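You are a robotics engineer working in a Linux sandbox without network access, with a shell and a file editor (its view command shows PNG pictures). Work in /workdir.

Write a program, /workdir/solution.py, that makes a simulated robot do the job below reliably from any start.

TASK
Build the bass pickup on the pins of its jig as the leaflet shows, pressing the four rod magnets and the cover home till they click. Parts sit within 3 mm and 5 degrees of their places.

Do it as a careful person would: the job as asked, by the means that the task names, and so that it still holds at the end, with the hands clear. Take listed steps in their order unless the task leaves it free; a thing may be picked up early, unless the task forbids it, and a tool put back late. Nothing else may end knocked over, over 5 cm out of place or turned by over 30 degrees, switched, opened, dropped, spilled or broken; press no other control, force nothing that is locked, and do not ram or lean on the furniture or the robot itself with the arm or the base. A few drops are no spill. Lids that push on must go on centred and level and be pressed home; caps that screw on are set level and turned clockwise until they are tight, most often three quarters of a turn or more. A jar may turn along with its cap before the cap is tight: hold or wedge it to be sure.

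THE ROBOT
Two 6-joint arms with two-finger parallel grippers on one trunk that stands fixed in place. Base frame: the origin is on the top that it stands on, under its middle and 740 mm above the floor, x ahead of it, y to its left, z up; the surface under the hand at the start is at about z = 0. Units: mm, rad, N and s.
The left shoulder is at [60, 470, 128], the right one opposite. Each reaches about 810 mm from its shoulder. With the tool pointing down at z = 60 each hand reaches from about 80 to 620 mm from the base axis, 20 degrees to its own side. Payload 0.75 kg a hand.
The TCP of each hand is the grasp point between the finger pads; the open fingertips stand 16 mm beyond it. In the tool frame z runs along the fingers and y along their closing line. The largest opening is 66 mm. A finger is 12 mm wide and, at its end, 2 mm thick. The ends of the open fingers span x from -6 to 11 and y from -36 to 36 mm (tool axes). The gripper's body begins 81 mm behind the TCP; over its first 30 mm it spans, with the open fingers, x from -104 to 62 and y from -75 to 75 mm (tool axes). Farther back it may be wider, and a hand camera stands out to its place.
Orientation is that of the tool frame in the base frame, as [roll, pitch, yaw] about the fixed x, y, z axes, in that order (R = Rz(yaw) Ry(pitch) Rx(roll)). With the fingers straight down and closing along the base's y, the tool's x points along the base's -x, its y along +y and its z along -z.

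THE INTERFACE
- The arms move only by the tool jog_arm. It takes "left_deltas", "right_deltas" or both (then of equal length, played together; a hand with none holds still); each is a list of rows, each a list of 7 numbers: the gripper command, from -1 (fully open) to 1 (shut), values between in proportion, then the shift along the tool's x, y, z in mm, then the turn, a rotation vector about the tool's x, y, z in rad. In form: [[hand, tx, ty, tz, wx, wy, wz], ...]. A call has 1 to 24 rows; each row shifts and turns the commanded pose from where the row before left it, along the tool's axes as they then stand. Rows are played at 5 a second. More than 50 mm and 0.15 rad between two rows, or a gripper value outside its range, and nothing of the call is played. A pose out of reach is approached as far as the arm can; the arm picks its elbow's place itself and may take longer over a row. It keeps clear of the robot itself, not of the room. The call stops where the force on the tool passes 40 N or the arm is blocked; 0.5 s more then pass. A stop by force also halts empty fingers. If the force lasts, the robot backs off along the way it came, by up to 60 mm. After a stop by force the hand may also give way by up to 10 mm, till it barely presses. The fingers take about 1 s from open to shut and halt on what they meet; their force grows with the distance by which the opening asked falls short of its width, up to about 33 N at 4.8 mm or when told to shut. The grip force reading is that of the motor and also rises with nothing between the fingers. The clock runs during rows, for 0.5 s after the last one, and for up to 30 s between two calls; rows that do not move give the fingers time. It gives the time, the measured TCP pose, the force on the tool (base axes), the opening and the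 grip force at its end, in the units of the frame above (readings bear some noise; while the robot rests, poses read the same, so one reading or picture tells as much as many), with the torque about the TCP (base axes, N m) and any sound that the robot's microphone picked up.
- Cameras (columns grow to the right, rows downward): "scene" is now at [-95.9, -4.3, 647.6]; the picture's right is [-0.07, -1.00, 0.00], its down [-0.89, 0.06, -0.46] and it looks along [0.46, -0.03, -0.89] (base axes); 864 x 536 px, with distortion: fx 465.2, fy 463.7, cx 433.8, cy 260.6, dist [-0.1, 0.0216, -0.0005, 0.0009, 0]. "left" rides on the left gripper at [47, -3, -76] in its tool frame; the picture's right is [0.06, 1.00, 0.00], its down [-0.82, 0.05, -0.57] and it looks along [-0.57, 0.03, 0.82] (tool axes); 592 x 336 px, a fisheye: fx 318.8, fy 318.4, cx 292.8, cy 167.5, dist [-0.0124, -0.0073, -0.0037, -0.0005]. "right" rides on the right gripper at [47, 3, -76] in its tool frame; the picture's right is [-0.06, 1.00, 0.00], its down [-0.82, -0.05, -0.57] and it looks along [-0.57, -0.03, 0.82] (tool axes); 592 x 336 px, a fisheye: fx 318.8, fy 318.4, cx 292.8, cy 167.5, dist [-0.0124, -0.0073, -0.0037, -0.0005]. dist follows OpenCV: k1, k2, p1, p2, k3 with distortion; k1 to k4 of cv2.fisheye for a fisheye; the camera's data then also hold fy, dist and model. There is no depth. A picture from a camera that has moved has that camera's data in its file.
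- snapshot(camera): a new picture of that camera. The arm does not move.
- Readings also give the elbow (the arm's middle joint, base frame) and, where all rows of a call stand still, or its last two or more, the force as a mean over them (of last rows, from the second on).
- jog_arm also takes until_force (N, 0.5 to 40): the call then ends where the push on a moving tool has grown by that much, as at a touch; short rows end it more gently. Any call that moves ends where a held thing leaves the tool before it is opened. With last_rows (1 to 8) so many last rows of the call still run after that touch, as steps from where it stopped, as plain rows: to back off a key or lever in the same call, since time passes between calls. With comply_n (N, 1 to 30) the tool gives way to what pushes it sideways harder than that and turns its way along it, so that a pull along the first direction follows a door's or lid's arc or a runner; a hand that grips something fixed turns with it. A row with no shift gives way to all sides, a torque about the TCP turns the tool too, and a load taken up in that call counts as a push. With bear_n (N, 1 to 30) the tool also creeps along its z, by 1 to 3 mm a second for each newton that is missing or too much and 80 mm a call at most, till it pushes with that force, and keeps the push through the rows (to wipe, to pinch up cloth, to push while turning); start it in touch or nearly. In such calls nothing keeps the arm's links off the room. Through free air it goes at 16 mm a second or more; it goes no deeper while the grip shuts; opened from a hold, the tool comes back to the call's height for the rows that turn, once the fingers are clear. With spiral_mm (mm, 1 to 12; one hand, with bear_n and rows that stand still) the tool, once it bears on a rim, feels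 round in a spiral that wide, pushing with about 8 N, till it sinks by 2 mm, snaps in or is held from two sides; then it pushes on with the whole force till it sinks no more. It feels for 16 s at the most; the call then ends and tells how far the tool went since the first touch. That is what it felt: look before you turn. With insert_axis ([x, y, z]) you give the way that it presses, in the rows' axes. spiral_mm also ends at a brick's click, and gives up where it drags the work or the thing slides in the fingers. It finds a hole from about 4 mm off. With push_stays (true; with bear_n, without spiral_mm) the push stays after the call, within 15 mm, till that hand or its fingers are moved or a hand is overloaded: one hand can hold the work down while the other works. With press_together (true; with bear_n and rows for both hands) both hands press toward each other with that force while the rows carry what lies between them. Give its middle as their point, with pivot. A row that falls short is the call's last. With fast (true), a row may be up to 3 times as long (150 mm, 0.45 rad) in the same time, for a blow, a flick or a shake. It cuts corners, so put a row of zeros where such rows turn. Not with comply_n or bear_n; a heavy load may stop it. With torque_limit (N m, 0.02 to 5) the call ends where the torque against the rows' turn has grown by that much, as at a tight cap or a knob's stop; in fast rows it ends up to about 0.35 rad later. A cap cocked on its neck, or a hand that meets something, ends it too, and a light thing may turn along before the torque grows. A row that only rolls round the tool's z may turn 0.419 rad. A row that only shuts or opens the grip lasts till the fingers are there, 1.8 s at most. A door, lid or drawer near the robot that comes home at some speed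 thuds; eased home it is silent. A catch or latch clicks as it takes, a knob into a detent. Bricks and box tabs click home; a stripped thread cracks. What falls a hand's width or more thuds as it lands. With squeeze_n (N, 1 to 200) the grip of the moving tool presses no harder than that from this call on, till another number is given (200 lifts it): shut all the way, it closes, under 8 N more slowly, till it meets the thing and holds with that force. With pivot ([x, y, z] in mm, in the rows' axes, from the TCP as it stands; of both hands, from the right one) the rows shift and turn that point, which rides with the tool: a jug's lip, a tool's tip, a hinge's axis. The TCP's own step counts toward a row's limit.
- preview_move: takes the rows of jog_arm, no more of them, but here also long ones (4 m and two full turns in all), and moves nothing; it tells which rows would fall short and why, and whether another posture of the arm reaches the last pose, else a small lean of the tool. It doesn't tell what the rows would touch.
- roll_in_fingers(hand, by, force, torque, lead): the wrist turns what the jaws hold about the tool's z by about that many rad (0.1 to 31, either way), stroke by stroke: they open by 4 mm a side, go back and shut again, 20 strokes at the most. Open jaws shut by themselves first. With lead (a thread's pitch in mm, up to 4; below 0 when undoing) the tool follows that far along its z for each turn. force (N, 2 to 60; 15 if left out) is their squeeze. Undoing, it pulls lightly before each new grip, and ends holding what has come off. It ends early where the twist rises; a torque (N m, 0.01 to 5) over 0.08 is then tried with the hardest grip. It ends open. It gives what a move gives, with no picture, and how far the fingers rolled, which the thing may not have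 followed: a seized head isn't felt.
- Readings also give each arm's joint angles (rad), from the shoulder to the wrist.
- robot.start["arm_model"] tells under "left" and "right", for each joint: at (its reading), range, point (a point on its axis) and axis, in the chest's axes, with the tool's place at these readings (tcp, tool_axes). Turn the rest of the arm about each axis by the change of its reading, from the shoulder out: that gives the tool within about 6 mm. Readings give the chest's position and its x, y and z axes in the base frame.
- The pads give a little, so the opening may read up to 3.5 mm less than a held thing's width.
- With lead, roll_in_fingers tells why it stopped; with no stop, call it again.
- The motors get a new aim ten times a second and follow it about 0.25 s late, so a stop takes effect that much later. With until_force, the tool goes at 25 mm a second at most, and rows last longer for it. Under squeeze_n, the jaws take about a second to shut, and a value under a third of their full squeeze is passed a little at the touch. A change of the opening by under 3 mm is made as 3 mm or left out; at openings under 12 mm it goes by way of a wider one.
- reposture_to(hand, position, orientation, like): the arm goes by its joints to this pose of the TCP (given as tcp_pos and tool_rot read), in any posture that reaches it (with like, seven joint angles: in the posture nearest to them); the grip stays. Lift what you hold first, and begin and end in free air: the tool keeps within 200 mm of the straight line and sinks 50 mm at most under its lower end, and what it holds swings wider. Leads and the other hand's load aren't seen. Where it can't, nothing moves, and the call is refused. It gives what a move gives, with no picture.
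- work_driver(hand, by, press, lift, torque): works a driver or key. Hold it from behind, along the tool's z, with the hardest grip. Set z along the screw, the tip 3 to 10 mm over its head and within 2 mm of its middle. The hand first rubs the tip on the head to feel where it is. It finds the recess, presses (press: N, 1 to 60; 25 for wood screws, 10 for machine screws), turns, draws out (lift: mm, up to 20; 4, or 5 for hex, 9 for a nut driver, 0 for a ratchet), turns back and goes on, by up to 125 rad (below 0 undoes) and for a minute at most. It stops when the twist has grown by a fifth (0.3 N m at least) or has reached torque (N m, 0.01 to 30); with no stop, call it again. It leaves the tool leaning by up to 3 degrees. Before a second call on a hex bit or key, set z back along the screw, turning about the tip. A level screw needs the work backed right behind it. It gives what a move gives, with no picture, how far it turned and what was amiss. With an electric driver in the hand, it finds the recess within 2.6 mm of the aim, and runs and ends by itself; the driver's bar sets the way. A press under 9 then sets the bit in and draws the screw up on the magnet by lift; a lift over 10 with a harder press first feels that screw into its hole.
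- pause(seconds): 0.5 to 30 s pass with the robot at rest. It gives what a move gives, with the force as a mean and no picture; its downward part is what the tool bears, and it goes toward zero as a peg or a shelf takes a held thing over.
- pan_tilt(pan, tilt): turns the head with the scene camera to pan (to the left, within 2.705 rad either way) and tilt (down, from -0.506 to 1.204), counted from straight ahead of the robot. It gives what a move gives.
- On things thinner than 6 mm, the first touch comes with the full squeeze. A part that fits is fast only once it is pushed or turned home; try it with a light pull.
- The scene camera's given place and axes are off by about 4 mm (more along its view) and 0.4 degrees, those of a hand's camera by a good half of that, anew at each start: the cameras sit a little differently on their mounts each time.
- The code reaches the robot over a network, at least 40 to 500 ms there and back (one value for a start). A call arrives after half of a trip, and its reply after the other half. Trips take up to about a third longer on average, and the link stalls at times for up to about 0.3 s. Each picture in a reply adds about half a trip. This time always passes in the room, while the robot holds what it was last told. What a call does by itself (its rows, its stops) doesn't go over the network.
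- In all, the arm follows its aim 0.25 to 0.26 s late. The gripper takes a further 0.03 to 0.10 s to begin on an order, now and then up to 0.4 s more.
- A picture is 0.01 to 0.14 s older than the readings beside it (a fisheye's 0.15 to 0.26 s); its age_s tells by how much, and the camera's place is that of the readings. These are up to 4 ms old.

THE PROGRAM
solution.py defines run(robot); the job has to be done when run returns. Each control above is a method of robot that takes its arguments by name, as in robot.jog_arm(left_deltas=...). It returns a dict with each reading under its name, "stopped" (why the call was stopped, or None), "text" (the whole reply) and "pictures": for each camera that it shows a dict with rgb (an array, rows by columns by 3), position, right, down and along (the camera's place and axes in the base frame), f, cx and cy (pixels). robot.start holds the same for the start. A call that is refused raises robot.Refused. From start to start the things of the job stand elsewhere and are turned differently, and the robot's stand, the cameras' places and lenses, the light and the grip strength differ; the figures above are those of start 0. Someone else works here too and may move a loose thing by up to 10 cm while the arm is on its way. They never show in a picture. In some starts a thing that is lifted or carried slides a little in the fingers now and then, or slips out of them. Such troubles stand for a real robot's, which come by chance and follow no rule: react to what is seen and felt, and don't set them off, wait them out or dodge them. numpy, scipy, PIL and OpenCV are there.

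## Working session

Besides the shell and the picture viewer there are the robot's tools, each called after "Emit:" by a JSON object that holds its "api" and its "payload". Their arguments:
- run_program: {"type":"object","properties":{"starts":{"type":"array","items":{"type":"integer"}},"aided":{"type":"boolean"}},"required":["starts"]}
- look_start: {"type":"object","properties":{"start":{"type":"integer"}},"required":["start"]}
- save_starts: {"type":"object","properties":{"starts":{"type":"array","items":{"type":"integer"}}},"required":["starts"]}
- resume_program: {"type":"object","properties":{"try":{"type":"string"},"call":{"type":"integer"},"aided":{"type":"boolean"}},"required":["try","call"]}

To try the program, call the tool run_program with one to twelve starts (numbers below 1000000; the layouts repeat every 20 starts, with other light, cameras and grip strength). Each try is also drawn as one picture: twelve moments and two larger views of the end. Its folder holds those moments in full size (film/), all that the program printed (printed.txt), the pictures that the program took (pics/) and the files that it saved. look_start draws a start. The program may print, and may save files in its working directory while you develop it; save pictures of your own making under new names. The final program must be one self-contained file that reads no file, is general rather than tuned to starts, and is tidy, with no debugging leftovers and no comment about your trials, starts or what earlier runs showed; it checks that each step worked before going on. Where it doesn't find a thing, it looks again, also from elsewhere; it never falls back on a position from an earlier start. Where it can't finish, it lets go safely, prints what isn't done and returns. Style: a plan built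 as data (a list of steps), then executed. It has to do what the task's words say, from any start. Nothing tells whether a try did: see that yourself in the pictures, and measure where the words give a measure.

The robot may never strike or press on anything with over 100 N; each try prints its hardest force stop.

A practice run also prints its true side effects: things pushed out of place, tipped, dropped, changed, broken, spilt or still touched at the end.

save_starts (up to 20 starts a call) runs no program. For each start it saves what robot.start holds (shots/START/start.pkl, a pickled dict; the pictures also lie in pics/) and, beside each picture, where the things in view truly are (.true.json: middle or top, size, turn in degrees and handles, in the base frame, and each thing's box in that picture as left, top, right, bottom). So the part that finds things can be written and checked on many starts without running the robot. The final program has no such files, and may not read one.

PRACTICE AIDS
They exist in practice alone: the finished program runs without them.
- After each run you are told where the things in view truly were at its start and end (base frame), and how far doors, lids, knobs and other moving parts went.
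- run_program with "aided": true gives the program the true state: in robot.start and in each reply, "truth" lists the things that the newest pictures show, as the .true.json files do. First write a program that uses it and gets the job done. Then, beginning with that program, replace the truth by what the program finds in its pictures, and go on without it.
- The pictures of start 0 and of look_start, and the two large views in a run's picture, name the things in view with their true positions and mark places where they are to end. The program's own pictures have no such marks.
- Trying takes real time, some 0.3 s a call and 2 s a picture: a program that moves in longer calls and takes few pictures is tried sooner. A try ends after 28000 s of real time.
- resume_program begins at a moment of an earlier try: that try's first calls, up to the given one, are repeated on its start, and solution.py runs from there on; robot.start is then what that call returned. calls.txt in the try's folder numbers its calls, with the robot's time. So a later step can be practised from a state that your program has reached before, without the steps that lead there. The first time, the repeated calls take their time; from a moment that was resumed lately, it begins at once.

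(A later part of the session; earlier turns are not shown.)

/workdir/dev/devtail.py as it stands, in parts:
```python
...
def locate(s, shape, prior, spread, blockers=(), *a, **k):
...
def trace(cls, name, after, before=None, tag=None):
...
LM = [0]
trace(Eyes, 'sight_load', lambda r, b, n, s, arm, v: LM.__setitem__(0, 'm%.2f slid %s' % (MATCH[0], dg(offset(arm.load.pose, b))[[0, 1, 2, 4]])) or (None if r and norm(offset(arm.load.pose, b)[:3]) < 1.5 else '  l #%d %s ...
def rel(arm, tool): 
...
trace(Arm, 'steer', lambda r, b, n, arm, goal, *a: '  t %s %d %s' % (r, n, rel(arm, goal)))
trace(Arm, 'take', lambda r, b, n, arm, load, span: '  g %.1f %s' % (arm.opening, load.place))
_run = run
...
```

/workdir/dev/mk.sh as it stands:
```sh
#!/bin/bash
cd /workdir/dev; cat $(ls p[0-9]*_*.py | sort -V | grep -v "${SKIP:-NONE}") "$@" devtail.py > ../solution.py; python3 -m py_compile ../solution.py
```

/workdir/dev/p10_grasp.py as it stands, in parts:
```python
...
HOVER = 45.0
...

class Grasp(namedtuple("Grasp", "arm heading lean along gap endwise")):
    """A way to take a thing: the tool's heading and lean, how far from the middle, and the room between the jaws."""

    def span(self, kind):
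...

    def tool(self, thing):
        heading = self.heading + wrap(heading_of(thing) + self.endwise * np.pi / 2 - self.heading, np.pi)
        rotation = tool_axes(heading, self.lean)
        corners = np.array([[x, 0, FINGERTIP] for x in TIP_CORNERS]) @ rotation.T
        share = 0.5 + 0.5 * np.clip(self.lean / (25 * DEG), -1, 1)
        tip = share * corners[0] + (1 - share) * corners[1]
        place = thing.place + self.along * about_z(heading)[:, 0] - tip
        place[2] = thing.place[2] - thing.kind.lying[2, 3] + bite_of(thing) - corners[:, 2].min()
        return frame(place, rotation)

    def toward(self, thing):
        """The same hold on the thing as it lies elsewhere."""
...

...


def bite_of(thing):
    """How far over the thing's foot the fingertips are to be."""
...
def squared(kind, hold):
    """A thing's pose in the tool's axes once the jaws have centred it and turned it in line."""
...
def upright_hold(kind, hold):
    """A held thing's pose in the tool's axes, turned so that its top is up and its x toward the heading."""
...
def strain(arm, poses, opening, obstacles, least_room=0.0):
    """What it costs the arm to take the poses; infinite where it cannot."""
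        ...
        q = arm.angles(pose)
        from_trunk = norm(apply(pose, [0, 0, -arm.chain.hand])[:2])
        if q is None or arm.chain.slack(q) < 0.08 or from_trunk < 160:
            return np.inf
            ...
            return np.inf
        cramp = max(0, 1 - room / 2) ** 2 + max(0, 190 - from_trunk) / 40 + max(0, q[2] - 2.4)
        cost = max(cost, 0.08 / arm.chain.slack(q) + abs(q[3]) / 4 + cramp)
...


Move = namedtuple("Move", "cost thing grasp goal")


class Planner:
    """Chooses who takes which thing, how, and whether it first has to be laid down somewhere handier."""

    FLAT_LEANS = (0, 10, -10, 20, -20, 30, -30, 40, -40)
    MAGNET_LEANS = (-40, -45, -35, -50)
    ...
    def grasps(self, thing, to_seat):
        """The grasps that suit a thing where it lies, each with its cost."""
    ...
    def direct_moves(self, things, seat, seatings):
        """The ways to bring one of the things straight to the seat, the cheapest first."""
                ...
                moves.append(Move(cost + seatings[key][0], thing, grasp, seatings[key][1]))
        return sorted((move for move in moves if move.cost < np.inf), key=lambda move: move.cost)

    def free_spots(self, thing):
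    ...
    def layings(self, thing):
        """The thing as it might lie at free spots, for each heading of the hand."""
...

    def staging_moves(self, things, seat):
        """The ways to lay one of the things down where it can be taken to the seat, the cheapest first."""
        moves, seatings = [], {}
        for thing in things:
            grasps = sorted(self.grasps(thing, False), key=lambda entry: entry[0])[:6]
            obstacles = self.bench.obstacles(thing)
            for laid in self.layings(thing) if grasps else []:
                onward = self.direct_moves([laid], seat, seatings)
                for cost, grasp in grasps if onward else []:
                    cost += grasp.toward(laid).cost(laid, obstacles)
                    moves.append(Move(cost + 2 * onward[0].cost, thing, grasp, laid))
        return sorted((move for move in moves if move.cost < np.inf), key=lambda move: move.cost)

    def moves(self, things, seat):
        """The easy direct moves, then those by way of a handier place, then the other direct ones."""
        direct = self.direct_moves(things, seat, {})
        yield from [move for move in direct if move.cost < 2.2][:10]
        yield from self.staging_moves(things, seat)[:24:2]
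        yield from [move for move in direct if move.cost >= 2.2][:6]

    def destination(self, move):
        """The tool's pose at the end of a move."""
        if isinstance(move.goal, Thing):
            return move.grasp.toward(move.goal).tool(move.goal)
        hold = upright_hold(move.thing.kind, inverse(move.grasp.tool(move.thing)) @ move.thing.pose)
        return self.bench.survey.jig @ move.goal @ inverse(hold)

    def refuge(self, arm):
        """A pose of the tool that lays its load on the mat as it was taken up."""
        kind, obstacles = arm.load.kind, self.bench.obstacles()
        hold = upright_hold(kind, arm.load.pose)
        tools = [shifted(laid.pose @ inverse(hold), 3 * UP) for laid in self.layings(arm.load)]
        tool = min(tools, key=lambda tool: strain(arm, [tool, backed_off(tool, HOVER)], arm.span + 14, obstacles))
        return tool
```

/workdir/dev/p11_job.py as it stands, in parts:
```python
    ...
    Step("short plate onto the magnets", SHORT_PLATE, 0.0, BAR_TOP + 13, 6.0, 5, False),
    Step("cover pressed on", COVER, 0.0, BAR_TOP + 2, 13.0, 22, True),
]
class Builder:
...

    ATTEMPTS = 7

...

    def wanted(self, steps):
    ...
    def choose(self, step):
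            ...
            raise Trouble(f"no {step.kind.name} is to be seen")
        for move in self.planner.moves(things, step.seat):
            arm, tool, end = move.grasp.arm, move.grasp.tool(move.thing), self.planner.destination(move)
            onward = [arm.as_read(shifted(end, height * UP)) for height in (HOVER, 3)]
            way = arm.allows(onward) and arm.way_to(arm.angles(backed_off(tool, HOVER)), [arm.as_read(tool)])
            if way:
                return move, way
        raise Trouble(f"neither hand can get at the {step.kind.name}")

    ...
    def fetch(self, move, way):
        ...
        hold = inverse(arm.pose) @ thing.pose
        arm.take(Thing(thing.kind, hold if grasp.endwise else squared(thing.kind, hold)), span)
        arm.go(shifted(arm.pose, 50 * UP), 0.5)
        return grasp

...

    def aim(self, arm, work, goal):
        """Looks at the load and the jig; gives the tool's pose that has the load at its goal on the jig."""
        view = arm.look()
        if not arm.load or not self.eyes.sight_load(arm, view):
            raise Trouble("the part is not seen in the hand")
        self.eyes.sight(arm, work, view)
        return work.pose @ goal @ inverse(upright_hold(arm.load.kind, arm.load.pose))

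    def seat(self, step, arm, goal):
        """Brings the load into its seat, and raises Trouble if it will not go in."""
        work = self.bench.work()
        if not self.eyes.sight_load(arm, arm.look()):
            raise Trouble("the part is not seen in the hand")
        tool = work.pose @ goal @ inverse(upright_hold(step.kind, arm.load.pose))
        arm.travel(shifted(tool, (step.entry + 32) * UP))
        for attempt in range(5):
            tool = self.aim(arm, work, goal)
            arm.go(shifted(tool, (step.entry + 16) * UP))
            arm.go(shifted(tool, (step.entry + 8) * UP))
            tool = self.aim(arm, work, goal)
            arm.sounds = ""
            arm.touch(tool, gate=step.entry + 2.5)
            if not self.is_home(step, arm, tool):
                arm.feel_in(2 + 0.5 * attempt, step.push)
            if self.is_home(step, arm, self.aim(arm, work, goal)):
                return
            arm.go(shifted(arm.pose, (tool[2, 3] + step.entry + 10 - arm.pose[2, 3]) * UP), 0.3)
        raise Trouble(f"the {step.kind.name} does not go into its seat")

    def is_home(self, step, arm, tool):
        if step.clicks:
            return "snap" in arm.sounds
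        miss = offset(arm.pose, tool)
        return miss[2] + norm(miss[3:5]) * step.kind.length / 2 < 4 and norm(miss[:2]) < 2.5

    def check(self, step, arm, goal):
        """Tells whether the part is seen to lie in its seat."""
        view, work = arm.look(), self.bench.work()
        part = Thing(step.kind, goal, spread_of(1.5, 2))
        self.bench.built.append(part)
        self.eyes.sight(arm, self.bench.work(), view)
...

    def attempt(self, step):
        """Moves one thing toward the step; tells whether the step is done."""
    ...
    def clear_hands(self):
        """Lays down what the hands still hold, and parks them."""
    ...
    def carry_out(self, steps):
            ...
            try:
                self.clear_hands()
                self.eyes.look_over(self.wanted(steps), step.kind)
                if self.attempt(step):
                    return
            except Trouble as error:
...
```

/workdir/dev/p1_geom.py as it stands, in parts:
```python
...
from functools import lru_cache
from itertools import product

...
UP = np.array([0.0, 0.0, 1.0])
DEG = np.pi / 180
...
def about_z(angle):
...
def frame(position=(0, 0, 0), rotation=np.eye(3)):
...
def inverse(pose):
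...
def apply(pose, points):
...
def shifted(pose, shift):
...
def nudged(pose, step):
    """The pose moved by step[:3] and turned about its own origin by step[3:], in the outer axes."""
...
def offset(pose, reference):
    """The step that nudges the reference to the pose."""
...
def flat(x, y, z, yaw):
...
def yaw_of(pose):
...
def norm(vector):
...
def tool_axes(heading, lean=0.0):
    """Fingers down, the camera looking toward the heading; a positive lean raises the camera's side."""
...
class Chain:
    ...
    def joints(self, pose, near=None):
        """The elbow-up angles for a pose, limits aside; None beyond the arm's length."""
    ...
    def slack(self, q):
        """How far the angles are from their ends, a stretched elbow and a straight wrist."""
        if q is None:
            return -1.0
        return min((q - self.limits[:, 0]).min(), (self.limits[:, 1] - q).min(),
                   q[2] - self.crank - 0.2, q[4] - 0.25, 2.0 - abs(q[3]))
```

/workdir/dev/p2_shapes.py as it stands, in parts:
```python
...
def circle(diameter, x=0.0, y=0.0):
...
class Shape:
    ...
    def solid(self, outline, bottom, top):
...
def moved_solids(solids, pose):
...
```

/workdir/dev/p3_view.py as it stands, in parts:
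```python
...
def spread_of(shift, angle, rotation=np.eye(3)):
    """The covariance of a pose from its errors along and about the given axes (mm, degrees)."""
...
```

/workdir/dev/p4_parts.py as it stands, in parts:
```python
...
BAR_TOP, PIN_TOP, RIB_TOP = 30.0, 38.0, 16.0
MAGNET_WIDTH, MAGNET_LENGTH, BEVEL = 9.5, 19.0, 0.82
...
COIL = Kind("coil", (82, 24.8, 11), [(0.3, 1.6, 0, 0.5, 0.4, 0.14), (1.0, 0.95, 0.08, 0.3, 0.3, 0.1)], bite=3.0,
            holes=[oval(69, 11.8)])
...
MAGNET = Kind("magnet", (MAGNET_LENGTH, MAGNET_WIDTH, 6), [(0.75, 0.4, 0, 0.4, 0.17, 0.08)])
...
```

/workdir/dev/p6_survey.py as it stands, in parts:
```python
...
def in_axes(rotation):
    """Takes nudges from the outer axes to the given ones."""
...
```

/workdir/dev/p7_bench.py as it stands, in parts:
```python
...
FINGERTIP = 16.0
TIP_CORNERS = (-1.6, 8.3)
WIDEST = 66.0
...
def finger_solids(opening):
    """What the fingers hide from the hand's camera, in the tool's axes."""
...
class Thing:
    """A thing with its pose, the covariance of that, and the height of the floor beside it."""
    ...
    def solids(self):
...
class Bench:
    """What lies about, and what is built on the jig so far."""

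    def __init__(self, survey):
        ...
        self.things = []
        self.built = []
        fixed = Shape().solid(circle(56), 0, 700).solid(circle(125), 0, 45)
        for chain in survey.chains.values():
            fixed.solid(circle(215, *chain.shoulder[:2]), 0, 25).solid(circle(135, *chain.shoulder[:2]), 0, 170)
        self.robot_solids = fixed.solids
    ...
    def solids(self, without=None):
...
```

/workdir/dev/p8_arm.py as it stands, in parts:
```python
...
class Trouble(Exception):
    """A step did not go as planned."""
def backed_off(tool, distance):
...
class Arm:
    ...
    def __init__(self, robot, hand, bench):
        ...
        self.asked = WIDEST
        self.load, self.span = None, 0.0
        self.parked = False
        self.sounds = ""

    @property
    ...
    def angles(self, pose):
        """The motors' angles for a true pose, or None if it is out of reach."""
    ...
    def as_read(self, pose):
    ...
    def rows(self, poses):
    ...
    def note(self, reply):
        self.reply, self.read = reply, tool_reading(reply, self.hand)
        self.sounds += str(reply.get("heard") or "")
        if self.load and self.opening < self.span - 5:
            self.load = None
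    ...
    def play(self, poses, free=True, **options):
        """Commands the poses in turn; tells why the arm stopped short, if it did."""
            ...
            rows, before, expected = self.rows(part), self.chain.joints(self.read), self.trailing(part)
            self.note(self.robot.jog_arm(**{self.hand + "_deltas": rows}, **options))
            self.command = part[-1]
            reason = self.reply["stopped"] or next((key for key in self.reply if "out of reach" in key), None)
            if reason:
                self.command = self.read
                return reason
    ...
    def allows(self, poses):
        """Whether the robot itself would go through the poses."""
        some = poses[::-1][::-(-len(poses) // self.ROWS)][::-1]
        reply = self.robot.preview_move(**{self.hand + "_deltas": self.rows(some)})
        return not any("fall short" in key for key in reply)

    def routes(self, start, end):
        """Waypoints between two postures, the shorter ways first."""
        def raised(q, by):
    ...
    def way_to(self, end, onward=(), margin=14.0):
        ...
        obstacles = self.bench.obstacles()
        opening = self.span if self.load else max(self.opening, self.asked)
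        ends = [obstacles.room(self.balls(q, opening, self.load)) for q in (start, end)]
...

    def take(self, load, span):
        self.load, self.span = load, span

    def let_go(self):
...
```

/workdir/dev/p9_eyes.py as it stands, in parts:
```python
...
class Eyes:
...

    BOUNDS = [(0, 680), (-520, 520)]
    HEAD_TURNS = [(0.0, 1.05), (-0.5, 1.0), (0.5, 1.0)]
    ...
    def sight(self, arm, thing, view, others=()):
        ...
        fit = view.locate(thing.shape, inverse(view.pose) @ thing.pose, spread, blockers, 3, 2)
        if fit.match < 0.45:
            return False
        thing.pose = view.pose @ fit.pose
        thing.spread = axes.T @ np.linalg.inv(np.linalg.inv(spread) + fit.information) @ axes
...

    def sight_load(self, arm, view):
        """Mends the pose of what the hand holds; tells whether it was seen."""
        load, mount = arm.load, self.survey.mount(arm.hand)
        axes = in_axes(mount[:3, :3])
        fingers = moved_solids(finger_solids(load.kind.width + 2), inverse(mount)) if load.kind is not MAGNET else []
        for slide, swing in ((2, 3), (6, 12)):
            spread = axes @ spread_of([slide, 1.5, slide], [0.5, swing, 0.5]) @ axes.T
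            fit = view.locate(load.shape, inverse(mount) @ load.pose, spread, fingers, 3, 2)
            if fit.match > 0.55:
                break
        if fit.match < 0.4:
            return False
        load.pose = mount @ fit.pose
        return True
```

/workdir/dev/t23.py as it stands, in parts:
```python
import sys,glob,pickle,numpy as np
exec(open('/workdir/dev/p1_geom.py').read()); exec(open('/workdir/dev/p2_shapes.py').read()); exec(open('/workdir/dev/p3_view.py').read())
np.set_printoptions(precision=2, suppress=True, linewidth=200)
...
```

View /workdir/v/a.png

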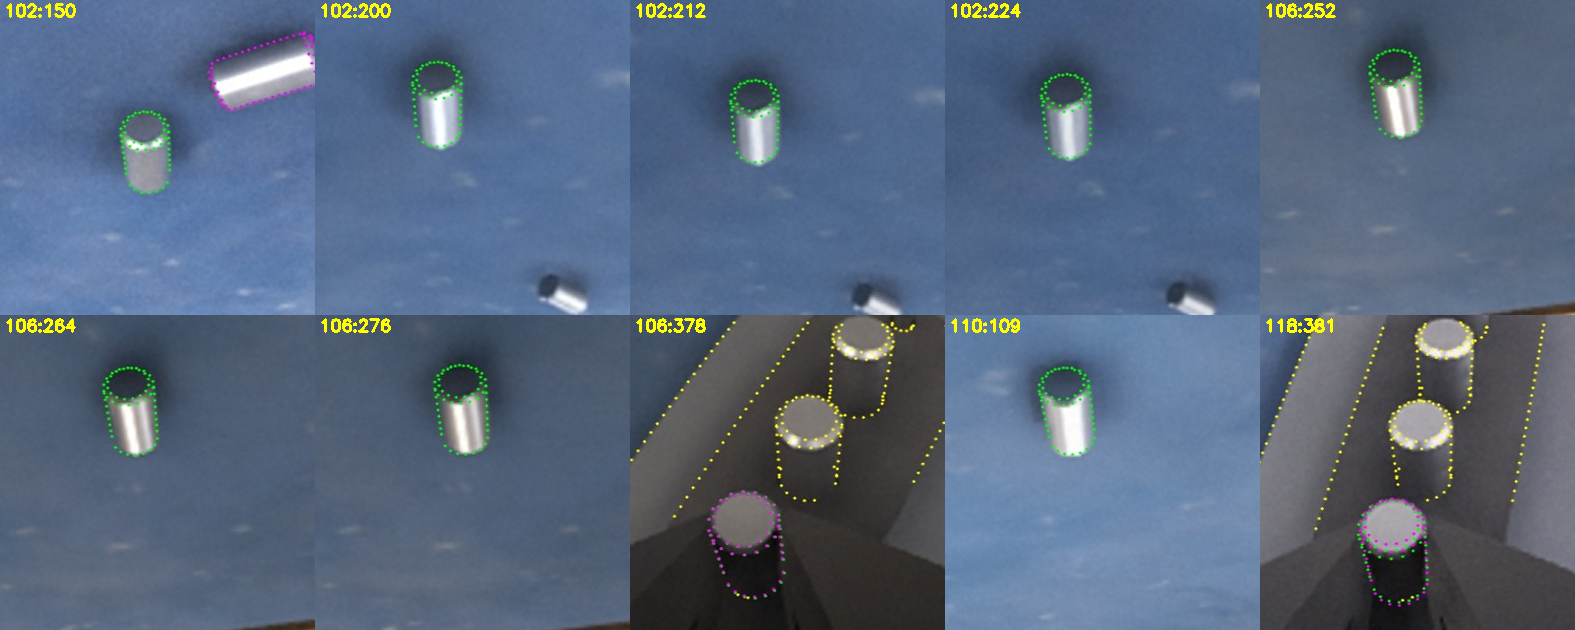

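```bash
cd /workdir/dev; python3 - <<'EOF'
def sub(f,a,b):
    s=open(f).read(); assert a in s,(f,a); open(f,'w').write(s.replace(a,b))
def between(f,a,b,new):
    s=open(f).read(); i=s.index(a); j=s.index(b,i) if b else len(s); open(f,'w').write(s[:i]+new+s[j:])
sub('p1_geom.py','''        """How far the angles are from their ends, a stretched elbow and a straight wrist."""''','''        """How far the angles are from their ends, the trunk, a stretched elbow and a straight wrist."""''')
sub('p1_geom.py','''        return min((q - self.limits[:, 0]).min(), (self.limits[:, 1] - q).min(),
''','''        return min((q - self.limits[:, 0]).min(), (self.limits[:, 1] - q).min(), 3 * (1.33 - q[0]),
''')
sub('p7_bench.py','circle(215, *chain.shoulder[:2]), 0, 25).solid(circle(135,','circle(250, *chain.shoulder[:2]), 0, 25).solid(circle(170,')
sub('p10_grasp.py','''        from_trunk = norm(apply(pose, [0, 0, -arm.chain.hand])[:2])
        if q is None or arm.chain.slack(q) < 0.08 or from_trunk < 160:''','''        if arm.chain.slack(q) < 0.08:''')
sub('p10_grasp.py',' + max(0, 190 - from_trunk) / 40','')
between('p10_grasp.py','    def staging_moves(',None,'''    def staging_moves(self, things, seat):
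        """The ways to lay one of the things down where it can be taken to the seat, the cheapest first."""
        moves, seatings = [], {}
        for thing in things:
            onward = {laid: self.direct_moves([laid], seat, seatings) for laid in self.layings(thing)}
            obstacles = self.bench.obstacles(thing)
            for cost, grasp in sorted(self.grasps(thing, False), key=lambda entry: entry[0])[:14]:
                options = [Move(cost + grasp.toward(laid).cost(laid, obstacles) + 2 * ways[0].cost, thing, grasp, laid)
                           for laid, ways in onward.items() if ways]
                moves += cheapest(options)[:2]
        return cheapest(moves)

    def moves(self, things, seat):
        """The easy direct moves, then those by way of a handier place, then the other direct ones."""
        direct = self.direct_moves(things, seat, {})
        yield from [move for move in direct if move.cost < 2.2]
        yield from self.staging_moves(things, seat)
        yield from [move for move in direct if move.cost >= 2.2]

    def destination(self, move):
        """The tool's pose at the end of a move."""
        if isinstance(move.goal, Thing):
            return move.grasp.toward(move.goal).tool(move.goal)
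        hold = upright_hold(move.thing.kind, inverse(move.grasp.tool(move.thing)) @ move.thing.pose)
        return self.bench.survey.jig @ move.goal @ inverse(hold)

    def refuge(self, arm):
        """A pose of the tool that lays its load on the mat as it was taken up."""
        obstacles = self.bench.obstacles()
        laid = min(self.layings(arm.load), key=lambda laid: arm.grasp.toward(laid).cost(laid, obstacles))
        return arm.grasp.toward(laid).tool(laid)

    def pressings(self, point):
        """Arms with poses that put their shut fingertips on a point of the work, the easiest first."""
        spot, obstacles = Thing(SPOT, frame(point)), self.bench.obstacles()
        options = []
        for arm, heading, lean in product(self.arms, range(0, 360, 30), (0, 15, -15, 30)):
            spot.pose = flat(*point, heading * DEG)
            tool = Grasp(arm, heading * DEG, lean * DEG, 0.0, 0, False).tool(spot)
            cost = strain(arm, [shifted(tool, 5 * UP), shifted(tool, HOVER * UP)], 0, obstacles)
            options.append(Move(cost + abs(lean) * DEG, spot, arm, tool))
        return [(option.grasp, option.goal) for option in cheapest(options)]
''')
sub('p10_grasp.py','''        return sorted((move for move in moves if move.cost < np.inf), key=lambda move: move.cost)
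''','''        return cheapest(moves)
''')
sub('p10_grasp.py','''Move = namedtuple("Move", "cost thing grasp goal")
''','''Move = namedtuple("Move", "cost thing grasp goal")


def cheapest(options):
    """The possible options, each with its cost in first place, in the order of their costs."""
    return sorted((option for option in options if option[0] < np.inf), key=lambda option: option[0])
''')
sub('p10_grasp.py','''        spot, obstacles = Thing(SPOT, frame(point)), self.bench.obstacles()
        options = []
        for arm, heading, lean in product(self.arms, range(0, 360, 30), (0, 15, -15, 30)):
            spot.pose = flat(*point, heading * DEG)
            tool = Grasp(arm, heading * DEG, lean * DEG, 0.0, 0, False).tool(spot)
            cost = strain(arm, [shifted(tool, 5 * UP), shifted(tool, HOVER * UP)], 0, obstacles)
            options.append(Move(cost + abs(lean) * DEG, spot, arm, tool))
        return [(option.grasp, option.goal) for option in cheapest(options)]
''','''        obstacles, options = self.bench.obstacles(), []
        for arm, heading, lean in product(self.arms, headings, (0, 15, -15, 30)):
            tool = tips_at(point, heading, lean * DEG)
            cost = strain(arm, [shifted(tool, 5 * UP), shifted(tool, HOVER * UP)], 0, obstacles)
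            options.append((cost + abs(lean) * DEG, arm, tool))
        return cheapest(options)
''')
sub('p10_grasp.py','def pressings(self, point):','def pressings(self, point, headings):')
sub('p10_grasp.py','''        rotation = tool_axes(heading, self.lean)
        corners = np.array([[x, 0, FINGERTIP] for x in TIP_CORNERS]) @ rotation.T
        share = 0.5 + 0.5 * np.clip(self.lean / (25 * DEG), -1, 1)
        tip = share * corners[0] + (1 - share) * corners[1]
        place = thing.place + self.along * about_z(heading)[:, 0] - tip
        place[2] = thing.place[2] - thing.kind.lying[2, 3] + bite_of(thing) - corners[:, 2].min()
        return frame(place, rotation)
''','''        point = thing.place + about_z(heading) @ [self.along, 0, bite_of(thing) - thing.kind.lying[2, 3]]
        return tips_at(point, heading, self.lean)
''')
sub('p10_grasp.py','''class Grasp(''','''def tips_at(point, heading, lean):
    """The tool's pose that has the lowest part of the fingertips at a point."""
    rotation = tool_axes(heading, lean)
    corners = np.array([[x, 0, FINGERTIP] for x in TIP_CORNERS]) @ rotation.T
    share = 0.5 + 0.5 * np.clip(lean / (25 * DEG), -1, 1)
    tip = share * corners[0] + (1 - share) * corners[1]
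    return frame(point - np.r_[tip[:2], corners[:, 2].min()], rotation)


class Grasp(''')

# arm
sub('p8_arm.py','self.load, self.span = None, 0.0','self.load, self.grasp = None, None')
sub('p8_arm.py','self.opening < self.span - 5','self.opening < self.grasp.span(self.load.kind) - 5')
sub('p8_arm.py','opening = self.span if self.load else max(self.opening, self.asked)','opening = max(self.opening, self.asked)')
sub('p8_arm.py','''    def take(self, load, span):
        self.load, self.span = load, span
''','''    def push(self, force):
        """Bears straight down with so many N, and eases off again."""
        self.play([self.command] * 16, False, bear_n=force, insert_axis=(-self.pose[2, :3]).tolist())
        self.command = self.read

    def take(self, load, grasp):
        self.load, self.grasp = load, grasp
''')
sub('p8_arm.py','''            self.note(self.robot.jog_arm(**{self.hand + "_deltas": rows}, **options))
''','''            try:
                self.note(self.robot.jog_arm(**{self.hand + "_deltas": rows}, **options))
            except self.robot.Refused as refusal:
                raise Trouble(f"the {self.hand} arm refused a move: {refusal}")
''')
sub('p8_arm.py','''        reply = self.robot.preview_move(**{self.hand + "_deltas": self.rows(some)})
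''','''        try:
            reply = self.robot.preview_move(**{self.hand + "_deltas": self.rows(some)})
        except self.robot.Refused:
            return False
''')
sub('p8_arm.py','''        self.sounds = ""
''','')
sub('p8_arm.py','''        self.sounds += str(reply.get("heard") or "")
''','''        self.bench.sounds += str(reply.get("heard") or "")
''')
sub('p7_bench.py','''        self.built = []
''','''        self.built = []
        self.sounds = ""
''')
sub('p7_bench.py','"""What lies about, and what is built on the jig so far."""','"""What lies about, what is built on the jig so far, and what has been heard."""')

# eyes
sub('p9_eyes.py','BOUNDS = [(0, 680), (-520, 520)]','BOUNDS = [(0, 700), (-600, 600)]')
sub('p9_eyes.py','''        if fit.match < 0.45:
            return False
        thing.pose''','''        if fit.match < (0.27 if thing.kind is MAGNET else 0.42):
            return False
        thing.pose''')
between('p9_eyes.py','    def sight_load(',None,'''    def sight_load(self, arm, view):
        """Mends the pose of what the hand holds, which may have slid; raises Trouble if it is not there."""
        if not arm.load:
            raise Trouble("the part has slipped out of the fingers")
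        load, mount = arm.load, self.survey.mount(arm.hand)
        axes = in_axes(mount[:3, :3])
        fingers = moved_solids(finger_solids(load.kind.width + 2), inverse(mount)) if load.kind is not MAGNET else []
        still, slid = (view.locate(load.shape, inverse(mount) @ load.pose, axes @ spread @ axes.T, fingers, 3, 2)
                       for spread in (load.spread, spread_of([5, 1, 5], [0.5, 10, 0.5])))
        fit = slid if slid.match > still.match + 0.07 else still
        if fit.match < 0.38:
            raise Trouble(f"the {load.kind.name} is not seen in the hand")
        load.pose = mount @ fit.pose
        load.spread = spread_of(0.4, [0.4, 1.0, 0.4])

    def sight_seated(self, arm, kind, goal):
        """The pose on the jig of a part that is seen in its seat, or None."""
        view, work = arm.look(), self.bench.work()
        part = Thing(kind, work.pose @ goal)
        if not self.sight(arm, work, view, part.solids()):
            return None
        part = Thing(kind, work.pose @ goal, spread_of([1.5, 1.5, 1.0], 2))
        if not self.sight(arm, part, view, moved_solids(work.solids()[:2], np.eye(4))):
            return None
        miss = offset(inverse(work.pose) @ part.pose, goal)
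        if norm(miss[:2]) > 2.5 or abs(miss[2]) > 1.6 or norm(miss[3:5]) > 4 * DEG:
            return None
        return nudged(goal, miss * [1, 1, 0, 0, 0, 1]) if kind is COIL else goal
''')

# job
sub('p11_job.py','''        for move in self.planner.moves(things, step.seat):
            arm, tool, end = move.grasp.arm, move.grasp.tool(move.thing), self.planner.destination(move)
            onward = [arm.as_read(shifted(end, height * UP)) for height in (HOVER, 3)]
            way = arm.allows(onward) and arm.way_to(arm.angles(backed_off(tool, HOVER)), [arm.as_read(tool)])
            if way:
                return move, way
''','''        ways = {}
        for move in islice(self.planner.moves(things, step.seat), 60):
            arm, tool, end = move.grasp.arm, move.grasp.tool(move.thing), self.planner.destination(move)
            if move.grasp not in ways:
                reached = [arm.as_read(pose) for pose in (backed_off(tool, HOVER), shifted(tool, 3 * UP))]
                ways[move.grasp] = arm.allows(reached) and arm.way_to(arm.chain.joints(reached[0]))
            if ways[move.grasp] and arm.allows([arm.as_read(shifted(end, lift * UP)) for lift in (HOVER, 3)]):
                return move, ways[move.grasp]
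''')
sub('p1_geom.py','from itertools import product','from itertools import islice, product')
sub('p11_job.py','''        arm.take(Thing(thing.kind, hold if grasp.endwise else squared(thing.kind, hold)), span)
''','''        hold = hold if grasp.endwise else squared(thing.kind, hold)
        arm.take(Thing(thing.kind, hold, spread_of(1.5, [0.5, 2, 0.5])), grasp)
''')
between('p11_job.py','    def aim(','    def attempt(','''    def aim(self, arm, work, goal):
        """Looks at the load and the jig; gives the tool's pose that has the load at its goal on the jig."""
        view = arm.look()
        self.eyes.sight_load(arm, view)
        if not self.eyes.sight(arm, work, view):
            raise Trouble("the work on the jig is not as it should be")
        return work.pose @ goal @ inverse(upright_hold(arm.load.kind, arm.load.pose))

    def seat(self, step, arm, goal):
        """Brings the load into its seat, and raises Trouble if it will not go in."""
        work = self.bench.work()
        self.eyes.sight_load(arm, arm.look())
        tool = work.pose @ goal @ inverse(upright_hold(step.kind, arm.load.pose))
        arm.travel(shifted(tool, (step.entry + 32) * UP))
        for attempt in range(5):
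            tool = self.aim(arm, work, goal)
            arm.go(shifted(tool, (step.entry + 16) * UP))
            arm.go(shifted(tool, (step.entry + 8) * UP))
            if self.insert(step, arm, work, goal, 2 + 0.5 * attempt):
                return
            arm.go(shifted(arm.pose, (tool[2, 3] + step.entry + 14 - arm.pose[2, 3]) * UP), 0.3)
        raise Trouble(f"the {step.kind.name} does not go into its seat")

    def insert(self, step, arm, work, goal, width):
        """One go at the seat from just over it: by sight, then by feel; tells whether the load is home."""
        clicks = self.bench.sounds.count("snap")

        def clicked():
            return self.bench.sounds.count("snap") > clicks

        def down(tool, within):
            miss = offset(arm.pose, tool)
            return miss[2] + norm(miss[3:5]) * step.kind.length / 2 < within and norm(miss[:2]) < 2.5
        tool = self.aim(arm, work, goal)
        arm.touch(tool, gate=step.entry + 2.5)
        if not (clicked() if step.clicks else down(tool, 2.5)):
            arm.feel_in(width, step.push)
        if not step.clicks:
            return down(self.aim(arm, work, goal), 3.5)
        for _ in range(2):
            if not clicked() and down(self.aim(arm, work, goal), 3.0):
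                arm.play([arm.read] * 2)
                arm.push(step.push + 5)
        return clicked()

    def check(self, step, arm, goal):
        """Records the part once it is seen in its seat, from here or from elsewhere; tells whether it was."""
        pose = self.eyes.sight_seated(arm, step.kind, goal)
        lookouts = [q for (_, lean), q in self.lookouts(arm, 20) if lean >= 0]
        for q in sorted(lookouts, key=lambda q: norm(q - arm.chain.joints(arm.command)))[2:12:3]:
            way = pose is None and arm.way_to(q)
            if way:
                arm.asked = WIDEST
                arm.follow(way + way[-1:])
                pose = self.eyes.sight_seated(arm, step.kind, goal)
        if pose is not None:
            self.bench.built.append(Thing(step.kind, pose))
        return pose is not None

    def press(self, point, force):
        """Presses with shut fingertips on a point that is given in the jig's axes."""
        jig = self.survey.jig
        for _, arm, tool in self.planner.pressings(apply(jig, point), yaw_of(jig) + np.pi / 2 * np.array([1, 3]))[:6]:
            way = arm.way_to(arm.angles(shifted(tool, HOVER * UP)))
            if way:
                break
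        else:
            raise Trouble("no hand can press on the work")
        arm.follow(way)
        work = self.bench.work()
        self.eyes.sight(arm, work, arm.look())
        tool = work.pose @ inverse(jig) @ tool
        arm.grip(0, 7)
        arm.go(shifted(tool, 12 * UP))
        arm.touch(tool, gate=4, aim=0.8)
        arm.push(force)
        arm.go(shifted(arm.pose, HOVER * UP), 0.5)

    def mend(self):
        """Presses the magnets home again if one has been heard to come loose."""
        if "pop" in self.bench.sounds:
            self.bench.sounds = ""
            for thing in self.bench.built:
                if thing.kind is MAGNET:
                    self.press(thing.place + MAGNET_LENGTH / 2 * UP, 12)
                    self.clear_hands()

''')
sub('p11_job.py','''                self.clear_hands()
                self.eyes.look_over(self.wanted(steps), step.kind)
''','''                self.clear_hands()
                self.mend()
                self.eyes.look_over(self.wanted(steps), step.kind)
''')
sub('p11_job.py','COVER, 0.0, BAR_TOP + 2, 13.0, 22, True','COVER, 0.0, BAR_TOP + 2, 13.0, 25, True')
sub('p11_job.py','ATTEMPTS = 7','ATTEMPTS = 8')
sub('devtail.py',"(None if r and norm(","(None if norm(")
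sub('devtail.py',"trace(Arm, 'take', lambda r, b, n, arm, load, span:","trace(Eyes, 'sight_seated', lambda r, b, n, *a: '  c %s' % (r is not None))\ntrace(Arm, 'push', lambda r, b, n, arm, f: '  p %d F%s' % (f, arm.force))\ntrace(Arm, 'take', lambda r, b, n, arm, load, span:")
EOF
sed -i 's/moved_solids(work.solids()\[:2\], np.eye(4))/work.solids() if kind is MAGNET else ()/' p9_eyes.py
timeout 550 python3 t26.py 101 102 107 110 111 112 115 116 117 | sed -e 's/ y-*[0-9]*//g'
```

```text
101 |l+10 0.5 |r-40 0.9 |r-35 1.2 |r-35 1.2 |*r+0 2.3 |r-20 1.0 |l+10 0.5 |l+40 2.5 4s 2s
102 |l+0 0.3 |r-40 0.8 |r-40 0.9 |r-40 1.1 |l-40 1.3 |l+0 0.4 |l+0 0.3 |r-30 1.3 4s 0s
107 |l+0 0.3 |r-40 0.9 |r-40 1.0 |r-35 1.5 |*l+10 2.6 |l+30 1.3 |l+0 0.3 |r+0 0.3 4s 2s
110 |l+0 0.3 |r-40 0.9 |r-40 1.0 |r-40 1.3 |*r+10 3.0 |l+20 1.1 |l+0 0.3 |r+0 0.3 4s 2s
111 !parts board 17 !short plate 16 !magnet 16 !magnet 18 |l+0 0.3 |r-40 0.8 |r-35 1.0 |r-40 1.0 |*l+0 2.0 |l+10 0.9 |l+0 0.3 |r+0 0.4 4s 2s
112 |l+0 0.7 |r-40 1.0 |r-40 1.1 |*r+30 3.7 |*r-20 3.9 |l+20 1.0 |l+0 0.4 |r+0 0.3 4s 5s
115 |l+0 0.5 |r-40 0.9 |r-40 0.9 |r-35 1.4 |r-40 1.8 |l+0 0.7 |l+0 0.3 |r+0 0.3 4s 0s
116 |l+0 0.3 |r-40 0.8 |*r+0 2.1 |*r+20 2.9 |*r+20 3.2 |r-10 0.6 |l+0 0.3 |r+0 0.3 4s 10s
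117 |l+0 0.3 |r-40 0.9 |r-40 0.9 |r-35 1.0 |*r+20 3.4 |l+30 1.2 |l+0 0.3 |r+10 0.6 5s 2s
```

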